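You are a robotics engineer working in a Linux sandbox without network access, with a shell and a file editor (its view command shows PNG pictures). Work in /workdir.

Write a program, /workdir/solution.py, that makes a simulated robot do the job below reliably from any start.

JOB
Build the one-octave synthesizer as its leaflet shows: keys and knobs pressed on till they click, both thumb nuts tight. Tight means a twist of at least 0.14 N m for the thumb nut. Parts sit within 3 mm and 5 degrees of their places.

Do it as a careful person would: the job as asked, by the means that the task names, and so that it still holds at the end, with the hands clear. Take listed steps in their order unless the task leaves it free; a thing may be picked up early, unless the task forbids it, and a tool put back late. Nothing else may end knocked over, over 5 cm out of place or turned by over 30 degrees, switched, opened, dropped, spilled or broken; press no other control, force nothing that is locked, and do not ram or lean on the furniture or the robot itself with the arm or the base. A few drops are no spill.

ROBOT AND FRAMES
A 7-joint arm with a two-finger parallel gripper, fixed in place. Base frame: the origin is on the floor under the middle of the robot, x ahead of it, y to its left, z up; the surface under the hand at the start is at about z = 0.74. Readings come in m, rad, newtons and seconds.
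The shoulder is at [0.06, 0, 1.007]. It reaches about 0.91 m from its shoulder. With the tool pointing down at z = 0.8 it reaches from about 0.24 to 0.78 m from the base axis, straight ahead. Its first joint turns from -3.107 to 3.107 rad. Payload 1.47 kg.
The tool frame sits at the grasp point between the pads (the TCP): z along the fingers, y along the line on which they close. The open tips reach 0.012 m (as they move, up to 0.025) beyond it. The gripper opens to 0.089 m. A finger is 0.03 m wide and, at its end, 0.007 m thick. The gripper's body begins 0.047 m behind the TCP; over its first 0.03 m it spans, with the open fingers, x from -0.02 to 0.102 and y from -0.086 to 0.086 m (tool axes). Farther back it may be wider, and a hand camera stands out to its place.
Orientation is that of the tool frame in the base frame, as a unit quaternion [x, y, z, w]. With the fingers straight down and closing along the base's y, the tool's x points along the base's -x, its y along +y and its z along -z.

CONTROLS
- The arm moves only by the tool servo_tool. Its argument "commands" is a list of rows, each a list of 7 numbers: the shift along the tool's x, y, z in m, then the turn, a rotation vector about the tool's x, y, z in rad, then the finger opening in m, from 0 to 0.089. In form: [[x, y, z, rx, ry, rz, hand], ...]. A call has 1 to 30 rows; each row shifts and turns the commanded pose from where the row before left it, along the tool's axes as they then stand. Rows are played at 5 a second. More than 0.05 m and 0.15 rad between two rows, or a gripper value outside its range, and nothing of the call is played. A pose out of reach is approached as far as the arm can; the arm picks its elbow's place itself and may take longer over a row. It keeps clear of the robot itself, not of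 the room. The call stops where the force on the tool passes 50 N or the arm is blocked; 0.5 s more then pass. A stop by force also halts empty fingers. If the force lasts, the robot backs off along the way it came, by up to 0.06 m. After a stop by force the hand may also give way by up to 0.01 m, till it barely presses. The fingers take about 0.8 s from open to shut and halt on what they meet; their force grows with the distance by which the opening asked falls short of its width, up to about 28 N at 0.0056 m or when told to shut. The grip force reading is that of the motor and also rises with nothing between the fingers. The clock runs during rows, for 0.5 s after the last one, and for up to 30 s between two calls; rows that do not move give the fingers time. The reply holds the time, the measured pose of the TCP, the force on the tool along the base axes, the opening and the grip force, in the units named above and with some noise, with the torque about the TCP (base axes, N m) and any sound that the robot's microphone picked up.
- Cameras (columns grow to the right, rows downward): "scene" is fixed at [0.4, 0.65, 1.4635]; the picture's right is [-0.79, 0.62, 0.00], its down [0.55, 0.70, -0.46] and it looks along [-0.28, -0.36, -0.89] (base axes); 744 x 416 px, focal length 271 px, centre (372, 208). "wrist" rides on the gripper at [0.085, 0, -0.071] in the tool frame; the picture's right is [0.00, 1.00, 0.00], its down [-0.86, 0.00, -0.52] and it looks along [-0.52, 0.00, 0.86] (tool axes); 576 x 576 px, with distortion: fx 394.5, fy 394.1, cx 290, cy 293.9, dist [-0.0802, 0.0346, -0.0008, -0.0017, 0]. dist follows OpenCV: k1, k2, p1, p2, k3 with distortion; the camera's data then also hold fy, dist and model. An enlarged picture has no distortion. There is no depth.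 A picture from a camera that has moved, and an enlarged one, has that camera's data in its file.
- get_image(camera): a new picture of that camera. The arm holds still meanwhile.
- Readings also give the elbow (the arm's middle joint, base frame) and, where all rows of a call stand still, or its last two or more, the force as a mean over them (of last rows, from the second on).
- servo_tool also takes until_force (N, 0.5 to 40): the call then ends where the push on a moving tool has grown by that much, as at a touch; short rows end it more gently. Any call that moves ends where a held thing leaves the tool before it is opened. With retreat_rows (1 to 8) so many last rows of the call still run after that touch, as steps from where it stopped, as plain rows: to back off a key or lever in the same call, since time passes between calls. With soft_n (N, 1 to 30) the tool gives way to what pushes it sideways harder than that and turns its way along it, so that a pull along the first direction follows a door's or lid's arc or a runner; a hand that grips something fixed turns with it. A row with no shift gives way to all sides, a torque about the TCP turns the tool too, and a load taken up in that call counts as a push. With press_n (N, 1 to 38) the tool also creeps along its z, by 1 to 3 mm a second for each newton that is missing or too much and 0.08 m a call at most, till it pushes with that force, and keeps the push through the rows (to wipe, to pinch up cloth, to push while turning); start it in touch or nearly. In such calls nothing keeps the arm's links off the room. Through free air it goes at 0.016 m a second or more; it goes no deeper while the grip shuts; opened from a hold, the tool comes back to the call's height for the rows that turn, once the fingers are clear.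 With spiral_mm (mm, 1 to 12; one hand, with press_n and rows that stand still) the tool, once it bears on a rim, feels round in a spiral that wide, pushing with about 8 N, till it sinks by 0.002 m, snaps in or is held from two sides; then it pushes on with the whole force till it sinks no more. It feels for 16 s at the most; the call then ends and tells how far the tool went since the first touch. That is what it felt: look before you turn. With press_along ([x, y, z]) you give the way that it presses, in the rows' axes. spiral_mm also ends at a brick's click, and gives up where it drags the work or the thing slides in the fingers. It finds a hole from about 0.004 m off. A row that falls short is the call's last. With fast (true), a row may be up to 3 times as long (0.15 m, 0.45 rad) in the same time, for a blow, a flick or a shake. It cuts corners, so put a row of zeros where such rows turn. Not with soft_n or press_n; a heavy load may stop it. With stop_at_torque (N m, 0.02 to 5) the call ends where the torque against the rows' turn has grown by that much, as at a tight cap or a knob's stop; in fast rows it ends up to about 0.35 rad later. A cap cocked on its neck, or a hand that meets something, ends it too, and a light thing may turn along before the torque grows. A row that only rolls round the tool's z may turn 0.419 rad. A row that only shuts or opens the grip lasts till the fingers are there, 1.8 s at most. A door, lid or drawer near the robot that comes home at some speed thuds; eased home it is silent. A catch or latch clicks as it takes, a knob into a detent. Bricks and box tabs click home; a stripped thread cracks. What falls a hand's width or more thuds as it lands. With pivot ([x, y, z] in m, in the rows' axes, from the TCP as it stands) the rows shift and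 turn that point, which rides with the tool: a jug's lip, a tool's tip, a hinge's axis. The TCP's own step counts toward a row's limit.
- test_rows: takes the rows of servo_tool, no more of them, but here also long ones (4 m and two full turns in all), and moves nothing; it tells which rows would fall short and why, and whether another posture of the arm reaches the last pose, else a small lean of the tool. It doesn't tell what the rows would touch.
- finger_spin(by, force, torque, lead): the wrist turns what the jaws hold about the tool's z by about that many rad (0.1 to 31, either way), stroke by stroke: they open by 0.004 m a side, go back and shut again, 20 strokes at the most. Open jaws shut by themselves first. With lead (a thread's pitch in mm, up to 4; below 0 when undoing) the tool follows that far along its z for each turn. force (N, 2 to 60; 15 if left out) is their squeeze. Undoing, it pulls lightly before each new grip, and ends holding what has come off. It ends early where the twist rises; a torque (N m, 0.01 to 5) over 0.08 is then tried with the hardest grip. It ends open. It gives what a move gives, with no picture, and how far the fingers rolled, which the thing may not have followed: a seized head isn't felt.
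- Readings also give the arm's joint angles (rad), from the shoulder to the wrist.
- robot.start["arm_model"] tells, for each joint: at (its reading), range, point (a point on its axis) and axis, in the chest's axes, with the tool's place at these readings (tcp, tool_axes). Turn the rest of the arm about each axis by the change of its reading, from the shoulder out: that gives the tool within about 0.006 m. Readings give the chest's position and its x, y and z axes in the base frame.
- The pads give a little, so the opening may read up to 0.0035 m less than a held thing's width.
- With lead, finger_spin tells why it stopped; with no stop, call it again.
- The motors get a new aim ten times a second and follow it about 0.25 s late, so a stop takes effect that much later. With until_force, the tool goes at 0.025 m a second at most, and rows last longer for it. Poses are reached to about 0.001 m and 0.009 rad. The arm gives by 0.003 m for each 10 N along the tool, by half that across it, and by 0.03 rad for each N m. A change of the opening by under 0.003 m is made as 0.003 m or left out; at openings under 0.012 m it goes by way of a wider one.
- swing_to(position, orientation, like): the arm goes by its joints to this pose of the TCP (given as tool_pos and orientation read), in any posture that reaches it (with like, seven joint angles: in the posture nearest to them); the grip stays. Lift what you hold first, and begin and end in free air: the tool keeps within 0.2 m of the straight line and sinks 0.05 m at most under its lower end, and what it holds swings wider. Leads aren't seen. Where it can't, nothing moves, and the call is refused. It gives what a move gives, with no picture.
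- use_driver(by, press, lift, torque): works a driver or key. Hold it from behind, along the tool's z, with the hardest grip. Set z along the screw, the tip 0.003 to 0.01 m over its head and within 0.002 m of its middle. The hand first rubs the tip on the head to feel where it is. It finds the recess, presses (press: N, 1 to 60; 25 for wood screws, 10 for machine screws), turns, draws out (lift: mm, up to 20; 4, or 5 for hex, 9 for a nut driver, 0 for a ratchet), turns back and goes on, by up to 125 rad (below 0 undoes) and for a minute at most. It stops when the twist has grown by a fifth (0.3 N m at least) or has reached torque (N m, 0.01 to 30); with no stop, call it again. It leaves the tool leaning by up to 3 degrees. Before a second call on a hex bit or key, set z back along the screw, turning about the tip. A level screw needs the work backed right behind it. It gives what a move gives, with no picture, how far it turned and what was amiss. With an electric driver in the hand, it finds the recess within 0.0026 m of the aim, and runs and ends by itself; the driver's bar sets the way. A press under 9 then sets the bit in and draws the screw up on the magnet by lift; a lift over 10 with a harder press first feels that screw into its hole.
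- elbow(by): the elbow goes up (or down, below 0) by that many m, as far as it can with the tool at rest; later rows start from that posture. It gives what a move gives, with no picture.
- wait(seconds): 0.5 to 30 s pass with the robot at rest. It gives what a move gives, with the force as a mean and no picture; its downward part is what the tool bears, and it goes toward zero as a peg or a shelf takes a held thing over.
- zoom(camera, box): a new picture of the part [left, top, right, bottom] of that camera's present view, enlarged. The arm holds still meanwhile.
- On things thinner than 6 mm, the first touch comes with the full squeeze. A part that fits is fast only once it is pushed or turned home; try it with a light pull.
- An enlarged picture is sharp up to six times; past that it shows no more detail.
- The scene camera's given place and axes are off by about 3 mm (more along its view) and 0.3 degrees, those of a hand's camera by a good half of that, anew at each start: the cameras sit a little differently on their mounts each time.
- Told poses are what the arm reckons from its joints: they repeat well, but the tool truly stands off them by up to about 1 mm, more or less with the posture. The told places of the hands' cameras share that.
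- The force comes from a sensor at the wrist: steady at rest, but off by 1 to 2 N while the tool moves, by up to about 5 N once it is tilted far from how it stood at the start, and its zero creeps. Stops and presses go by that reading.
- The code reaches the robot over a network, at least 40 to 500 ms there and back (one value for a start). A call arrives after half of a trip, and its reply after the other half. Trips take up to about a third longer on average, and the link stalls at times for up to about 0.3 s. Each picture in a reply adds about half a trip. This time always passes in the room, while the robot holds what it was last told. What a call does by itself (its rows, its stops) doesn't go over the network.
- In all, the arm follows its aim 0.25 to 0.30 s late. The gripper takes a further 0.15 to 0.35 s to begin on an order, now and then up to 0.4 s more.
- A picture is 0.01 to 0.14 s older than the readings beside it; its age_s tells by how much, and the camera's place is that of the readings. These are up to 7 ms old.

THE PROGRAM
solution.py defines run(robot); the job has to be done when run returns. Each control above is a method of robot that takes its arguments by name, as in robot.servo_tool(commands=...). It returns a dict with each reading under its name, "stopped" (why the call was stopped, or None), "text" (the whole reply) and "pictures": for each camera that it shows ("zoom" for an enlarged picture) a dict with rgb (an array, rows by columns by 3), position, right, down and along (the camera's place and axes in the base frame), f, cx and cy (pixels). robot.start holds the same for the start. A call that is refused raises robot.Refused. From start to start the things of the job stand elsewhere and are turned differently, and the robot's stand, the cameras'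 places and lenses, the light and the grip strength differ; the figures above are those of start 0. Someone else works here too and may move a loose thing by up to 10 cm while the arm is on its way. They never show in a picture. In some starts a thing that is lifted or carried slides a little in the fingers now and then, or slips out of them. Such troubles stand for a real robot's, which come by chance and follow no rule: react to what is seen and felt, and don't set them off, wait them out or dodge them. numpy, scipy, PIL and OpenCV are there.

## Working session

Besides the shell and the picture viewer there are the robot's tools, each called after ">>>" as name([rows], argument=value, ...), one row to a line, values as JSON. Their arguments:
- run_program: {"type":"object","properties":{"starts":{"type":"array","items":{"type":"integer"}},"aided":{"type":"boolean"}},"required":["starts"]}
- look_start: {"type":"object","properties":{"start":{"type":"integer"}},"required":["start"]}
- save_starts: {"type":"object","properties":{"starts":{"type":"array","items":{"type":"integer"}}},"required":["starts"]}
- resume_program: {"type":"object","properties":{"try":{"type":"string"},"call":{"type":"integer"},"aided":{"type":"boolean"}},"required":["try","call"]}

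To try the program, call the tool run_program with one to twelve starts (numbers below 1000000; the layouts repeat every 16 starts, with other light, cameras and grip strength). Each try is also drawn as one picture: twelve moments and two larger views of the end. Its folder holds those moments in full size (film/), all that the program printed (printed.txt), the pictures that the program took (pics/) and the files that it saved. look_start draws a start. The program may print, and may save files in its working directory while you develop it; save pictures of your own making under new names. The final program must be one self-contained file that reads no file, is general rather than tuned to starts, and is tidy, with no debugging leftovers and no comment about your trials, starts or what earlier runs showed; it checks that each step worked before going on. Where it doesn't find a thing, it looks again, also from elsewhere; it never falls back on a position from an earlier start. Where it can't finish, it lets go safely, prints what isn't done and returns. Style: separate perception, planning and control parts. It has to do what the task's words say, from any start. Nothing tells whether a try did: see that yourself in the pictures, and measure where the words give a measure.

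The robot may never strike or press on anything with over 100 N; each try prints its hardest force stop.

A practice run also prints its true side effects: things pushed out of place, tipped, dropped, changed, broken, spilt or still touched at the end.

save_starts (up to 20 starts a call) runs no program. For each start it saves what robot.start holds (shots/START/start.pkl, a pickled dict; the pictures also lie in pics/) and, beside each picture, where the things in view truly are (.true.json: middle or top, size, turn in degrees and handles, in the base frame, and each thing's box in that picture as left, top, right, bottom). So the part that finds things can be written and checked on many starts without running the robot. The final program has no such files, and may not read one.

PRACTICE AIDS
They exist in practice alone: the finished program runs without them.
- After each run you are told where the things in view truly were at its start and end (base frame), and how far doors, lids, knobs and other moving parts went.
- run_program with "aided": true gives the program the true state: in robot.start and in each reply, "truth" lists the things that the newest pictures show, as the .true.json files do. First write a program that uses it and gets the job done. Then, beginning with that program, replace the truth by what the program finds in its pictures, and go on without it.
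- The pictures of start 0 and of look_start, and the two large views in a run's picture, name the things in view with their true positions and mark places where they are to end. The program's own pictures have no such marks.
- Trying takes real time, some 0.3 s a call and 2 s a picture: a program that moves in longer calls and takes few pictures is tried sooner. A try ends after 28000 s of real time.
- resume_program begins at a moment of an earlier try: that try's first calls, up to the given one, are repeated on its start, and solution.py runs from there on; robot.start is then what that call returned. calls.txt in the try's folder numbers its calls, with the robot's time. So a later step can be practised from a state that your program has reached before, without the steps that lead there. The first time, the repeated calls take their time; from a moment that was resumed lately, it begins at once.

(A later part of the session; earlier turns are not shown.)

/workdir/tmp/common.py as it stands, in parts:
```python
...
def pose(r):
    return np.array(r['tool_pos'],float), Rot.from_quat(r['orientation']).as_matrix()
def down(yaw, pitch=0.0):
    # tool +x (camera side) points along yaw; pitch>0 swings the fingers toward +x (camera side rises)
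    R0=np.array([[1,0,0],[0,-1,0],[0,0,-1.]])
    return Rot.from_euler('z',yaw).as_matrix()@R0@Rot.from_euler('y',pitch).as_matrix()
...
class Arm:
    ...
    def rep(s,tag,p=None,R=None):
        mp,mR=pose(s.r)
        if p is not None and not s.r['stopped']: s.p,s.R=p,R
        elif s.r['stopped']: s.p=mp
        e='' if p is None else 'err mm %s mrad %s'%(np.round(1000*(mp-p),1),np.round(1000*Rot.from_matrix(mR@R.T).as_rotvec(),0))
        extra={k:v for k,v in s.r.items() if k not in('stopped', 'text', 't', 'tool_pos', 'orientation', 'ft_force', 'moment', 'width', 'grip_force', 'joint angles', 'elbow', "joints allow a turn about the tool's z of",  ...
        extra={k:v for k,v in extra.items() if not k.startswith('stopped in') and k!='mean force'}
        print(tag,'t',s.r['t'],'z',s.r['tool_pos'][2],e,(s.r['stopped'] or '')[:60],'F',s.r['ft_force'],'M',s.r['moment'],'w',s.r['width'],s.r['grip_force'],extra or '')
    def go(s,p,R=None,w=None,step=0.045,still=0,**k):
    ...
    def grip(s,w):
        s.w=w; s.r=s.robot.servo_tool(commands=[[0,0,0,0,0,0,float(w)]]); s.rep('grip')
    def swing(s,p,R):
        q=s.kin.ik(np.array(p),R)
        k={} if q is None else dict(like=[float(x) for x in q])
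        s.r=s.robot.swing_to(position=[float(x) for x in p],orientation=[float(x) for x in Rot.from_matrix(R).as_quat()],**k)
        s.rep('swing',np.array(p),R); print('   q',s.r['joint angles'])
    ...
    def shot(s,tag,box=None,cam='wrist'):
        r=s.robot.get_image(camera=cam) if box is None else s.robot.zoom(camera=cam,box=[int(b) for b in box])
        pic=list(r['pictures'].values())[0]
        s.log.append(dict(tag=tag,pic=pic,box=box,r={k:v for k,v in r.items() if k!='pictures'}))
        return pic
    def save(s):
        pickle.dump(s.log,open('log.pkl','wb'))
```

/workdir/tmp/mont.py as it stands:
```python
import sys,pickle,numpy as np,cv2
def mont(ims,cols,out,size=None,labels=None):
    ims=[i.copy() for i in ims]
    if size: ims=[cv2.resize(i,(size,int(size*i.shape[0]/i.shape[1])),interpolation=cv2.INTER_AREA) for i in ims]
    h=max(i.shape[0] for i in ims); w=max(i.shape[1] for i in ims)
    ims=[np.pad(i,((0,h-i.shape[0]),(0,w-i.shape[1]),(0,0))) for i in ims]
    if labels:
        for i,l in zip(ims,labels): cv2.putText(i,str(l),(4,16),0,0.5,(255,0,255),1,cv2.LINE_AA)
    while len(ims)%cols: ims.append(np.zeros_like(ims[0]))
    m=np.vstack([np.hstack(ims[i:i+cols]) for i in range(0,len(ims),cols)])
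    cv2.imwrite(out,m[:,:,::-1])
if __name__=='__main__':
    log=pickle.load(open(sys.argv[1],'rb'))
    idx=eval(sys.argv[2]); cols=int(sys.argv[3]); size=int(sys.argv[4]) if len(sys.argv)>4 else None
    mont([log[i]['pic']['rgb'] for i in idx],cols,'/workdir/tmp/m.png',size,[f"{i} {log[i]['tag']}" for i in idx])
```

>>> run_program(starts=[0], aided=true)

```text
start 0: the program ran to its end; ended at 96 s after 68 calls; force stops 0; side effects: none; picture: runs/009_start0/film.png
truly, at the start (base frame, m): knob panel middle [0.607, 0.066, 0.746], turned -45.0 degrees; black piano key middle [0.47, 0.176, 0.746], turned 155.0 degrees; black piano key middle [0.521, 0.247, 0.746], turned -167.0 degrees; black piano key middle [0.554, 0.316, 0.746], turned -115.0 degrees; black piano key middle [0.768, 0.143, 0.746], turned 33.0 degrees; black piano key middle [0.348, 0.176, 0.746], turned -66.0 degrees; white cf piano key middle [0.062, 0.656, 0.749], turned -86.0 degrees; white dga piano key middle [0.071, 0.537, 0.749], turned 149.0 degrees; white eb piano key middle [0.188, 0.439, 0.749], turned -56.0 degrees; white cf piano key middle [-0.038, 0.544, 0.749], turned -50.0 degrees; white dga piano key middle [0.169, 0.725, 0.749], turned 49.0 degrees; white dga piano key middle [0.333, 0.592, 0.749], turned -160.0 degrees; white eb piano key middle [0.249, 0.668, 0.749], turned -51.0 degrees; white end piano key middle [0.111, 0.474, 0.749], turned -65.0 degrees; thumb nut middle [0.205, 0.294, 0.747], turned -45.0 degrees; thumb nut middle [0.182, 0.538, 0.747], turned -133.0 degrees
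truly, at the end (base frame, m): knob panel middle [0.607, 0.066, 0.746], turned -45.0 degrees; black piano key middle [0.47, 0.176, 0.746], turned 155.0 degrees; black piano key middle [0.521, 0.247, 0.746], turned -167.0 degrees; black piano key middle [0.554, 0.316, 0.746], turned -115.0 degrees; black piano key middle [0.768, 0.143, 0.746], turned 33.0 degrees; black piano key middle [0.358, 0.372, 0.77], turned -45.0 degrees; white cf piano key middle [0.062, 0.656, 0.749], turned -86.0 degrees; white dga piano key middle [0.071, 0.537, 0.749], turned 149.0 degrees; white eb piano key middle [0.318, 0.382, 0.765], turned -45.0 degrees; white cf piano key middle [-0.038, 0.544, 0.749], turned -50.0 degrees; white dga piano key middle [0.169, 0.725, 0.749], turned 49.0 degrees; white dga piano key middle [0.333, 0.592, 0.749], turned -160.0 degrees; white eb piano key middle [0.249, 0.668, 0.749], turned -51.0 degrees; white end piano key middle [0.111, 0.474, 0.749], turned -65.0 degrees; thumb nut middle [0.182, 0.538, 0.747], turned -133.0 degrees; red knob middle [0.722, 0.248, 0.749], turned 101.0 degrees
```

```bash
cd /workdir && d=$(ls -d runs/* | tail -1) && cat $d/out.txt | sed 's/  */ /g; s/\[ /[/g; s/mrad \[[^]]*\]//' | tail -n +18; python3 tmp/mont.py $d/log.pkl "[0,1,2,3,5,6,7,8,9,10]" 5 340
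```

```text
go t 38.0 z 0.8493 err mm [-0.2 -0.1 -0.2]  F [0.1, -0.2, -0.3] M [0.02, 0.01, 0.01] w 0.0121 28.0 
go t 39.0 z 0.8239 err mm [-0.1 0.5 0.4]  F [0.0, 0.1, -0.5] M [-0.01, 0.0, -0.01] w 0.0121 27.8 
go t 40.1 z 0.8194 err mm [-0.3 -0. -0.1]  F [0.1, 0.3, -0.3] M [-0.04, 0.02, 0.01] w 0.0121 27.8 
BLACK in
go t 41.7 z 0.8118 err mm [0.3 0.7 0.3]  F [-0.2, 0.2, -0.5] M [-0.03, -0.02, 0.0] w 0.0121 27.6 
go t 42.7 z 0.8089 err mm [-0.2 0.5 -0.6]  F [-0.1, -0.3, 0.1] M [0.04, -0.01, 0.01] w 0.0121 27.7 
go t 43.7 z 0.807 err mm [-0.5 -0. -0.5]  F [-0.3, -0.1, 0.0] M [0.02, -0.04, 0.01] w 0.0121 27.5 
go t 44.8 z 0.8059 err mm [-0.7 0.1 0.4]  F [-0.3, -0.1, 0.0] M [0.02, -0.04, 0.01] w 0.0121 27.7 
go t 45.9 z 0.8037 err mm [-0.6 0.2 0.2]  F [0.0, -0.1, 0.0] M [0.02, 0.01, 0.02] w 0.0121 27.9 
go t 47.1 z 0.8016 err mm [-0.4 0.2 0.1]  F [-0.1, 0.2, -0.3] M [-0.03, -0.01, 0.01] w 0.0121 27.8 
go t 48.3 z 0.8 err mm [-0.5 0.3 0.5]  F [-0.2, -0.1, -0.2] M [0.01, -0.03, 0.01] w 0.0121 28.5 
go t 49.3 z 0.7974 err mm [-0.4 0.3 -0.1]  F [-0.2, 0.0, -0.4] M [-0.01, -0.03, 0.01] w 0.0121 27.5 
go t 50.4 z 0.7972 err mm [-0.4 0.4 1.7]  F [-1.4, -1.5, 3.6] M [-0.02, -0.02, 0.01] w 0.0121 28.5 
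go t 51.5 z 0.7963 err mm [-0.4 -0.4 2.8]  F [-2.2, -2.7, 6.4] M [-0.09, 0.1, 0.01] w 0.0121 27.7 {'heard': 'snap'}
grip t 53.9 z 0.7962 F [-0.1, 0.3, -0.4] M [-0.05, -0.02, 0.01] w 0.0183 0.1 
go t 55.2 z 0.8704 err mm [-0.1 0.4 0.9]  F [0.1, 0.5, 0.2] M [-0.05, 0.02, 0.01] w 0.0183 0.1 
go t 58.4 z 0.8472 err mm [0.8 0.2 -0.3]  F [0.2, 0.0, -0.4] M [0.01, 0.03, 0.0] w 0.0406 0.1 
go t 59.4 z 0.8223 err mm [1.2 0.8 0.8]  F [-0.2, 0.2, -0.1] M [-0.03, -0.02, 0.01] w 0.0406 0.0 
go t 61.2 z 0.8178 err mm [-0. 0.3 0.3]  F [-0.5, -0.1, 0.2] M [0.02, -0.07, 0.01] w 0.0406 0.1 
go t 64.3 z 0.7775 err mm [-0.1 0.3 -0. ]  F [-0.7, -0.2, 0.0] M [0.03, -0.11, 0.01] w 0.0406 0.1 
grip t 65.9 z 0.7775 F [-0.3, 0.0, -0.1] M [0.0, -0.03, 0.0] w 0.0222 28.0 
go t 67.3 z 0.8481 err mm [-0.5 -0.1 0.6]  F [-0.1, 0.1, -0.6] M [-0.02, 0.0, 0.0] w 0.0222 27.8 
go t 69.7 z 0.846 err mm [0.6 -0.1 -0.5]  F [-0.6, 0.4, -0.3] M [-0.06, -0.08, 0.01] w 0.0222 28.0 
go t 70.8 z 0.8308 err mm [-0. -0. 0.3]  F [-0.2, 0.2, -0.3] M [-0.04, -0.02, 0.01] w 0.0222 28.1 
go t 71.9 z 0.8267 err mm [-0. -0. 0.2]  F [0.0, -0.3, -0.4] M [0.04, 0.01, 0.01] w 0.0222 27.5 
WHITE in
go t 73.5 z 0.8082 err mm [-0. 0.3 -0.3]  F [0.2, 0.3, -0.6] M [-0.05, 0.04, 0.01] w 0.0222 27.9 
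go t 74.6 z 0.8063 err mm [-0.2 0.3 -0.2]  F [-0.3, 0.3, -0.1] M [-0.05, -0.04, 0.01] w 0.0222 27.9 
go t 75.8 z 0.8041 err mm [-0. -0. -0.4]  F [-0.3, 0.2, -0.2] M [-0.03, -0.05, 0.01] w 0.0222 28.1 
go t 76.8 z 0.8022 err mm [-0.2 -0.1 -0.3]  F [0.0, -0.2, -0.3] M [0.03, 0.0, 0.01] w 0.0222 28.1 
go t 77.9 z 0.7998 err mm [-0.1 0.1 -0.7]  F [-0.1, -0.1, -0.3] M [0.01, -0.01, 0.01] w 0.0222 28.0 
grip t 80.2 z 0.8 F [-0.1, -0.2, -0.1] M [0.02, -0.01, 0.01] w 0.03 0.0 
go t 81.2 z 0.8365 err mm [-0. 0.1 -0. ]  F [-0.5, 0.1, -0.3] M [-0.02, -0.07, 0.0] w 0.03 0.1 
grip t 83.4 z 0.8363 F [-0.4, -0.3, -0.3] M [0.05, -0.07, 0.01] w 0.0 22.6 
press
go t 84.6 z 0.8098 err mm [0. 0.2 -0.2]  F [-0.1, 0.0, -0.2] M [0.0, -0.02, 0.02] w 0.0 22.3 
go t 85.7 z 0.8076 err mm [-0.1 -0.1 -0.4]  F [-0.3, 0.1, -0.2] M [-0.02, -0.04, 0.02] w 0.0 23.0 
go t 86.8 z 0.8058 err mm [-0.2 -0.4 -0.2]  F [-0.2, 0.4, 0.0] M [-0.05, -0.03, 0.01] w 0.0 22.5 
go t 87.8 z 0.8038 err mm [-0.1 0. -0.2]  F [-0.2, 0.3, -0.3] M [-0.03, -0.03, 0.01] w 0.0 23.0 
go t 88.9 z 0.8013 err mm [0. -0.2 -0.7]  F [-0.3, 0.0, -0.4] M [0.0, -0.05, 0.02] w 0.0 22.4 
go t 90.0 z 0.7997 err mm [0. 0.4 -0.3]  F [-0.3, 0.2, -0.5] M [-0.04, -0.04, 0.01] w 0.0 22.4 
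go t 91.1 z 0.799 err mm [0.3 0.4 1. ]  F [-1.0, -0.7, 2.8] M [0.01, -0.07, 0.02] w 0.0 21.8 
go t 92.1 z 0.7989 err mm [0.3 0.5 2.9]  F [-2.3, -2.4, 6.2] M [0.0, -0.09, 0.02] w 0.0 22.1 
go t 93.2 z 0.7983 err mm [0.2 0.8 4.3]  F [-2.9, -3.3, 9.9] M [-0.08, 0.05, -0.01] w 0.0 22.0 {'heard': 'snap'}
go t 94.3 z 0.7983 err mm [0.2 0.8 6.3]  F [-2.7, -3.5, 12.5] M [-0.11, 0.06, 0.0] w 0.0 22.1 
go t 95.5 z 0.84 err mm [-0.6 -0.2 -0. ]  F [-0.4, 0.5, -0.3] M [-0.07, -0.05, 0.0] w 0.0 22.1 
{'name': 'black piano key', 'centre': [0.358, 0.372, 0.77], 'size': [0.012, 0.072, 0.028], 'yaw': -45.0, 'tilt': 0, 'foot_top_z': [0.756, 0.784]}
{'name': 'white eb piano key', 'centre': [0.318, 0.382, 0.765], 'size': [0.022, 0.115, 0.018], 'yaw': -45.0, 'tilt': 0, 'foot_top_z': [0.756, 0.774]}
```

View /workdir/tmp/m.png

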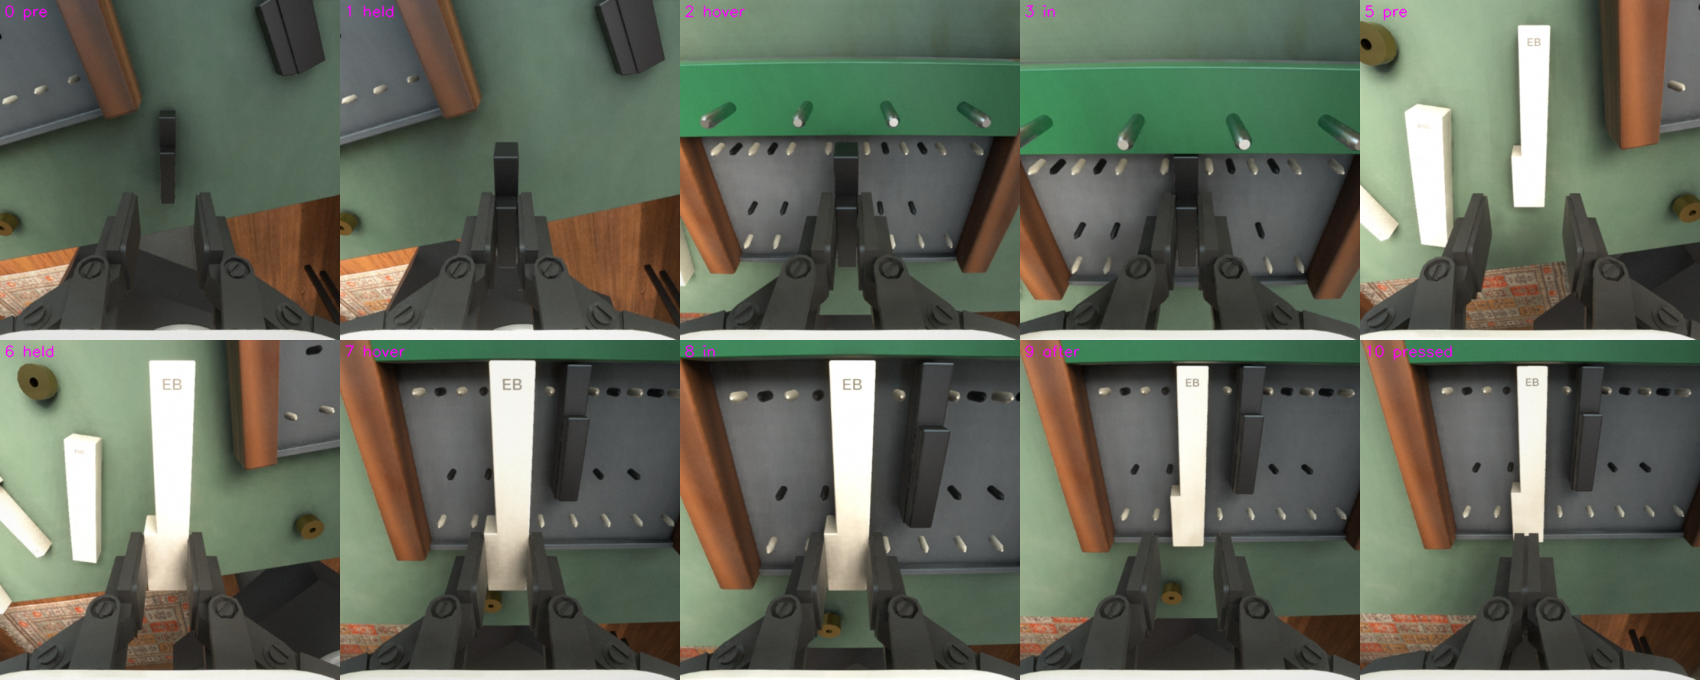

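```bash
cd /workdir
cat tmp/common.py > solution.py
cat >> solution.py <<'EOF'
import sys
D=np.radians; Z=np.array([0,0,1.]); Z0=0.7402
def u(a): return np.array([np.cos(a),np.sin(a),0])
def case(x,y,z): return np.array([0.37506,0.38909,Z0])+(u(D(-45))*x+u(D(45))*y+Z*z)/1000
TIP=0.025
def run(robot):
    sys.stdout=open('out.txt','w')
    a=Arm(robot)
    def exact(p,R):
        a.go(p+0.004*Z,R@Rot.from_euler('z',0.04).as_matrix()); a.go(p,R)
    def sink(p,n,d=0.001):
        for i in range(n): a.go(p-Z*d*(i+1))
    try:
        c=np.array([0.60694,0.06657,Z0]); R=down(D(-45.11)); tcp=c+Z*(0.004+0.022)
        a.swing(tcp+0.06*Z,R); a.grip(0.072); exact(tcp+0.04*Z,R); a.shot('pre')
        a.go(tcp,step=0.01,until_force=5); a.grip(0); a.go(tcp+0.08*Z); a.shot('held')
        R=down(D(-45)); t=case(0,21,60+4+22)
        a.go(t+0.02*Z,R); exact(t+0.01*Z,R); a.shot('hover')
        print('PANEL'); a.go(t+0.002*Z); sink(t+0.002*Z,7,0.003); a.grip(0.064); a.go(t+0.04*Z); a.shot('after')
        c=np.array([0.20502,0.29427,Z0]); R=down(D(45)); tcp=c+Z*(0.004+TIP)
        a.go(tcp+0.09*Z,R,0.04); exact(tcp+0.04*Z,R); a.shot('pre')
        a.go(tcp,step=0.01,until_force=5); a.grip(0); a.go(tcp+0.08*Z); a.shot('held')
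        t=case(-106.5,27,59+4)+TIP*Z
        a.go(t+0.03*Z,R); exact(t+0.01*Z,R); a.shot('hover')
        print('NUT'); a.go(t+0.002*Z); a.go(t-0.014*Z,step=0.001,until_force=3); a.shot('on')
        for i in range(5):
            a.r=robot.finger_spin(by=31,force=15,torque=0.2,lead=0.8); a.rep('spin'); print(a.r['text']); a.shot('spun')
            if 'no stop' not in a.r['text'] and i>2: break
        a.p,a.R=pose(a.r); a.w=a.r['width']
        a.go(a.p+0.05*Z); a.shot('after')
        c=np.array([0.40828,0.51607,Z0]); R=down(D(-45)); tcp=c+Z*(0.004+TIP)
        a.swing(tcp+0.09*Z,R); a.grip(0.04); exact(tcp+0.04*Z,R); a.shot('pre')
        a.go(tcp,step=0.01,until_force=5); a.grip(0); a.go(tcp+0.08*Z); a.shot('held')
        R=down(D(45)); t=case(-20,30,60+4)+TIP*Z
        a.go(t+0.03*Z,R); exact(t+0.01*Z,R); a.shot('hover')
        print('KNOB'); a.go(t+0.002*Z); sink(t+0.002*Z,11,0.002); a.grip(0.03); a.go(t+0.04*Z); a.shot('after')
        for o in a.log[-1]['r']['truth']:
            if o['centre'][2]>0.755: print(o)
    finally:
        a.save(); sys.stdout.flush()
EOF
```

```text
(no output)
```

>>> run_program(starts=[0], aided=true)

```text
start 0: the program ran to its end; ended at 274 s after 77 calls; force stops 0; side effects: none; picture: runs/010_start0/film.png
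truly, at the start (base frame, m): knob panel middle [0.607, 0.066, 0.746], turned -45.0 degrees; black piano key middle [0.47, 0.176, 0.746], turned 155.0 degrees; black piano key middle [0.521, 0.247, 0.746], turned -167.0 degrees; black piano key middle [0.554, 0.316, 0.746], turned -115.0 degrees; black piano key middle [0.768, 0.143, 0.746], turned 33.0 degrees; black piano key middle [0.348, 0.176, 0.746], turned -66.0 degrees; white cf piano key middle [0.062, 0.656, 0.749], turned -86.0 degrees; white dga piano key middle [0.071, 0.537, 0.749], turned 149.0 degrees; white eb piano key middle [0.188, 0.439, 0.749], turned -56.0 degrees; white cf piano key middle [-0.038, 0.544, 0.749], turned -50.0 degrees; white dga piano key middle [0.169, 0.725, 0.749], turned 49.0 degrees; white dga piano key middle [0.333, 0.592, 0.749], turned -160.0 degrees; white eb piano key middle [0.249, 0.668, 0.749], turned -51.0 degrees; white end piano key middle [0.111, 0.474, 0.749], turned -65.0 degrees; thumb nut middle [0.205, 0.294, 0.747], turned -45.0 degrees; thumb nut middle [0.182, 0.538, 0.747], turned -133.0 degrees
truly, at the end (base frame, m): knob panel middle [0.39, 0.404, 0.781], turned -45.0 degrees; black piano key middle [0.47, 0.176, 0.746], turned 155.0 degrees; black piano key middle [0.521, 0.247, 0.746], turned -167.0 degrees; black piano key middle [0.554, 0.316, 0.746], turned -115.0 degrees; black piano key middle [0.768, 0.143, 0.746], turned 33.0 degrees; black piano key middle [0.348, 0.176, 0.746], turned -66.0 degrees; white cf piano key middle [0.062, 0.656, 0.749], turned -86.0 degrees; white dga piano key middle [0.071, 0.537, 0.749], turned 149.0 degrees; white eb piano key middle [0.188, 0.439, 0.749], turned -56.0 degrees; white cf piano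 key middle [-0.038, 0.544, 0.749], turned -50.0 degrees; white dga piano key middle [0.169, 0.725, 0.749], turned 49.0 degrees; white dga piano key middle [0.333, 0.592, 0.749], turned -160.0 degrees; white eb piano key middle [0.249, 0.668, 0.749], turned -51.0 degrees; white end piano key middle [0.111, 0.474, 0.749], turned -65.0 degrees; thumb nut middle [0.319, 0.483, 0.794], turned -82.0 degrees; thumb nut middle [0.182, 0.538, 0.747], turned -133.0 degrees
```

```bash
cd /workdir && d=$(ls -d runs/* | tail -1) && cat $d/out.txt | sed 's/  */ /g; s/\[ /[/g; s/mrad \[[^]]*\]//' | grep -v '^\(t:\|tool_pos\|orient\|ft_f\|moment\|width\|grip_f\|elbow\|chest\|joints allow\)' | awk '/PANEL/{f=1} f' | cut -c1-330; python3 -c "
import pickle; print([l['tag'] for l in pickle.load(open('$d/log.pkl','rb'))])"
```

```text
PANEL
go t 21.2 z 0.8279 err mm [-0.3 0.4 -0.3]  F [0.1, 0.0, -1.9] M [0.0, 0.01, 0.01] w 0.0562 27.3 
go t 22.3 z 0.825 err mm [-0.4 0.1 -0.2]  F [-0.3, 0.0, -1.6] M [0.0, -0.04, 0.01] w 0.0562 28.0 
go t 23.4 z 0.8224 err mm [-0.6 0.3 0.2]  F [-0.1, 0.0, -1.4] M [-0.01, -0.01, 0.0] w 0.0562 27.9 
go t 24.5 z 0.819 err mm [-0.8 0.2 -0.2]  F [0.1, -0.1, -1.1] M [0.01, 0.02, 0.0] w 0.0562 28.0 
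go t 25.6 z 0.8166 err mm [-0.3 0.4 0.4]  F [-0.2, -0.2, -1.5] M [0.02, -0.03, 0.01] w 0.0562 26.9 
go t 26.6 z 0.8134 err mm [-0.5 0.3 0.2]  F [-0.2, 0.2, -1.7] M [-0.03, -0.02, 0.01] w 0.0562 27.6 
go t 27.7 z 0.8098 err mm [-0.6 0.2 -0.4]  F [-0.2, 0.3, -1.6] M [-0.04, -0.03, 0.0] w 0.0562 27.6 
go t 28.8 z 0.8073 err mm [-0.7 0.1 0.1]  F [-0.1, 0.0, -1.5] M [0.0, -0.02, 0.0] w 0.0562 28.0 
grip t 30.3 z 0.8077 F [-0.2, 0.1, 0.0] M [-0.02, -0.03, 0.0] w 0.0636 0.0 
go t 31.7 z 0.8658 err mm [-0.9 -0. -0.4]  F [0.2, -0.3, -0.5] M [0.05, 0.04, 0.0] w 0.0636 0.0 
go t 35.4 z 0.8592 err mm [-0.1 0.5 0. ]  F [0.1, -0.1, -0.1] M [0.01, 0.03, 0.0] w 0.0398 0.0 
go t 36.7 z 0.8131 err mm [-0. 0.8 -0.1]  F [0.2, 0.0, -0.3] M [0.0, 0.02, 0.01] w 0.0398 0.0 
go t 37.8 z 0.8091 err mm [-0.1 0.5 -0.1]  F [0.2, 0.0, 0.0] M [-0.01, 0.04, 0.01] w 0.0398 0.1 
go t 40.8 z 0.7692 err mm [-0.2 0.9 0. ]  F [-0.2, 0.3, 0.1] M [-0.03, -0.04, -0.01] w 0.0398 0.1 
grip t 42.5 z 0.7687 F [0.0, 0.1, 0.1] M [-0.02, -0.01, 0.0] w 0.0207 28.3 
go t 43.8 z 0.8489 err mm [-1. 0.4 -0.3]  F [-0.1, -0.3, -0.6] M [0.05, -0.03, 0.0] w 0.0207 27.5 
go t 46.1 z 0.857 err mm [-0. 0.4 -1.2]  F [-0.4, 0.2, -0.2] M [-0.01, -0.06, 0.0] w 0.0207 28.1 
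go t 47.2 z 0.8429 err mm [0.3 0.5 0.7]  F [-0.1, 0.2, -0.5] M [-0.03, -0.01, -0.01] w 0.0207 27.6 
go t 48.3 z 0.8375 err mm [-0. 0.7 -0.7]  F [-0.2, 0.0, -0.6] M [0.0, -0.03, 0.01] w 0.0207 28.3 
NUT
go t 50.0 z 0.8307 err mm [0.1 0.7 0.5]  F [0.2, 0.4, -0.3] M [-0.04, 0.03, 0.01] w 0.0207 27.6 
go t 53.2 z 0.8203 err mm [0.1 0.1 6.1]  stopped in row 12: the force on the tool changed by as much F [-0.7, -0.5, -1.2] M [-0.04, -0.06, 0.01] w 0.0207 27.7 
spin t 114.9 z 0.8186 F [-0.5, 0.4, -0.2] M [-0.06, -0.08, 0.01] w 0.032 0.0 {'fingers rolled': 18.675, 'strokes': 7}
mean force: [-0.5, 0.35, -0.16]
joint angles: [1.513, 0.494, -0.482, 1.892, 0.311, 0.831, 3.061]
fingers rolled: 18.675
strokes: 7
spin t 185.4 z 0.8167 F [-0.3, 0.2, -0.4] M [-0.02, -0.05, 0.01] w 0.032 0.0 {'fingers rolled': 18.85, 'strokes': 7}
mean force: [-0.27, 0.13, -0.34]
joint angles: [1.492, 0.492, -0.461, 1.894, 0.309, 0.824, 3.065]
fingers rolled: 18.85
strokes: 7
spin t 208.3 z 0.8168 the twist at the wrist rose to the torque asked for F [-0.5, 0.1, -0.3] M [-0.01, -0.08, 0.01] w 0.032 0.1 {'fingers rolled': 0.716, 'strokes': 2}
mean force: [-0.49, 0.03, -0.17]
joint angles: [0.92, 0.457, 0.169, 1.892, -0.089, 0.812, 0.098]
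fingers rolled: 0.716
strokes: 2
stopped: the twist at the wrist rose to the torque asked for
spin t 235.9 z 0.8171 the twist at the wrist rose to the torque asked for F [0.0, 0.0, -0.1] M [0.0, 0.0, 0.01] w 0.0324 0.1 {'fingers rolled': 1.937, 'strokes': 4}
mean force: [-0.06, -0.04, -0.08]
joint angles: [0.876, 0.464, 0.22, 1.883, -0.122, 0.822, 0.11]
fingers rolled: 1.937
strokes: 4
stopped: the twist at the wrist rose to the torque asked for
go t 237.8 z 0.8676 err mm [-0.1 0.1 0.5]  F [0.0, 0.3, 0.2] M [-0.04, 0.0, 0.01] w 0.0324 0.0 
swing t 241.3 z 0.8592 err mm [0.7 0.4 0. ]  F [-0.1, 0.1, 0.2] M [0.0, -0.03, 0.01] w 0.0324 0.0 
 q [0.991, 0.623, -0.017, 1.484, 0.01, 1.037, 1.759]
grip t 242.8 z 0.8589 F [-0.4, -0.1, 0.0] M [0.01, -0.06, 0.01] w 0.0406 0.0 
go t 244.1 z 0.8131 err mm [0.5 -0.1 -0.1]  F [-0.5, 0.0, 0.0] M [-0.01, -0.06, 0.02] w 0.0406 0.1 
go t 245.2 z 0.8092 err mm [0.2 -0.1 0. ]  F [-0.2, 0.1, -0.1] M [0.0, -0.03, 0.01] w 0.0406 0.0 
go t 248.2 z 0.769 err mm [-0.1 -0.2 -0.2]  F [-0.3, 0.4, -0.2] M [-0.06, -0.04, 0.01] w 0.0406 0.1 
grip t 249.9 z 0.7692 F [-0.1, 0.4, -0.2] M [-0.06, -0.02, 0.01] w 0.0187 27.8 
go t 251.3 z 0.8491 err mm [0.4 -0.4 -0.1]  F [-0.2, 0.2, 0.2] M [-0.01, -0.05, 0.02] w 0.0187 28.1 
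go t 255.0 z 0.8591 err mm [-0.4 0.3 -0.1]  F [-0.3, 0.3, 0.1] M [-0.04, -0.05, -0.01] w 0.0187 27.9 
go t 256.1 z 0.8434 err mm [-0.2 0.7 0.2]  F [-0.2, 0.0, 0.5] M [0.01, -0.04, 0.01] w 0.0187 27.8 
go t 257.2 z 0.8388 err mm [-0.7 0.5 -0.4]  F [-0.4, 0.2, 0.1] M [-0.02, -0.06, 0.01] w 0.0187 28.3 
KNOB
go t 258.8 z 0.8305 err mm [-0.5 -0.6 -0.7]  F [-0.2, 0.1, 0.0] M [-0.01, -0.04, 0.02] w 0.0187 28.3 
go t 259.8 z 0.8286 err mm [-0.4 0.1 -0.6]  F [0.1, 0.0, 0.1] M [0.01, 0.01, 0.01] w 0.0187 28.1 
go t 260.9 z 0.8269 err mm [-0.3 0.2 -0.3]  F [-0.5, -0.1, -0.1] M [0.01, -0.08, 0.01] w 0.0187 28.1 
go t 262.0 z 0.8246 err mm [-0.5 -0. -0.6]  F [-0.5, -0.3, 0.1] M [0.03, -0.08, 0.02] w 0.0187 27.6 
go t 263.1 z 0.8221 err mm [-0.5 0.1 -1.1]  F [0.0, 0.1, 0.2] M [-0.03, -0.01, 0.01] w 0.0187 28.5 
go t 264.1 z 0.8203 err mm [-0.8 -0.2 -0.9]  F [-0.2, -0.1, 0.1] M [0.02, -0.03, 0.02] w 0.0187 28.0 
go t 265.1 z 0.8186 err mm [-0.5 0.2 -0.6]  F [0.0, 0.0, 0.0] M [-0.04, -0.02, 0.01] w 0.0187 28.1 
go t 266.2 z 0.8183 err mm [-0.4 0.2 1.1]  F [-0.8, -0.9, 3.2] M [-0.07, -0.01, 0.01] w 0.0187 27.9 
go t 267.3 z 0.8183 err mm [-0.4 0.2 3.1]  F [-1.8, -2.0, 5.8] M [-0.12, 0.02, 0.01] w 0.0187 27.3 
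go t 268.3 z 0.8182 err mm [-0.4 0.2 5. ]  F [-3.0, -3.8, 9.3] M [-0.13, 0.04, 0.01] w 0.0187 28.2 
go t 269.4 z 0.8181 err mm [-0.3 0.2 6.9]  F [-4.3, -5.4, 13.0] M [-0.17, 0.06, 0.0] w 0.0187 27.9 
go t 270.5 z 0.8181 err mm [-0.2 0.2 8.9]  F [-5.4, -7.0, 16.7] M [-0.23, 0.1, 0.01] w 0.0187 27.7 
grip t 272.3 z 0.8173 F [-0.5, 0.5, 0.2] M [-0.07, -0.07, 0.01] w 0.03 0.0 
go t 273.6 z 0.8678 err mm [-0.3 -0.6 -1.4]  F [-0.3, 0.4, -0.3] M [-0.06, -0.05, 0.01] w 0.03 0.0 
{'name': 'knob panel', 'centre': [0.39, 0.404, 0.781], 'size': [0.235, 0.056, 0.012], 'yaw': -45.0, 'tilt': 0, 'foot_top_z': [0.775, 0.787]}
{'name': 'thumb nut', 'centre': [0.319, 0.483, 0.794], 'size': [0.021, 0.02, 0.015], 'yaw': -82.0, 'tilt': 0, 'foot_top_z': [0.787, 0.802]}
['pre', 'held', 'hover', 'after', 'pre', 'held', 'hover', 'on', 'spun', 'spun', 'spun', 'spun', 'after', 'pre', 'held', 'hover', 'after']
```

```bash
cd /workdir && ls && ls tmp runs shots | head -100
```

```text
pics
runs
shots
solution.py
start0
tmp
runs:
002_start0
003_start0
004_start0
005_start0
006_start0
007_start0
008_start4
009_start0
010_start0

shots:
0
1
10
11
12
13
14
15
2
3
4
5
6
7
8
9

tmp:
case.pkl
case2.pkl
common.py
fit.py
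fit2.out
fit2.py
fit3.py
fit4.py
fit5.py
fit6.py
fitcase.py
geo.py
hand.py
l1.png
l2.png
l3.png
m.png
m2.png
mont.py
sc0.png
sc1.png
sc2.png
sc3.png
tri.py
```

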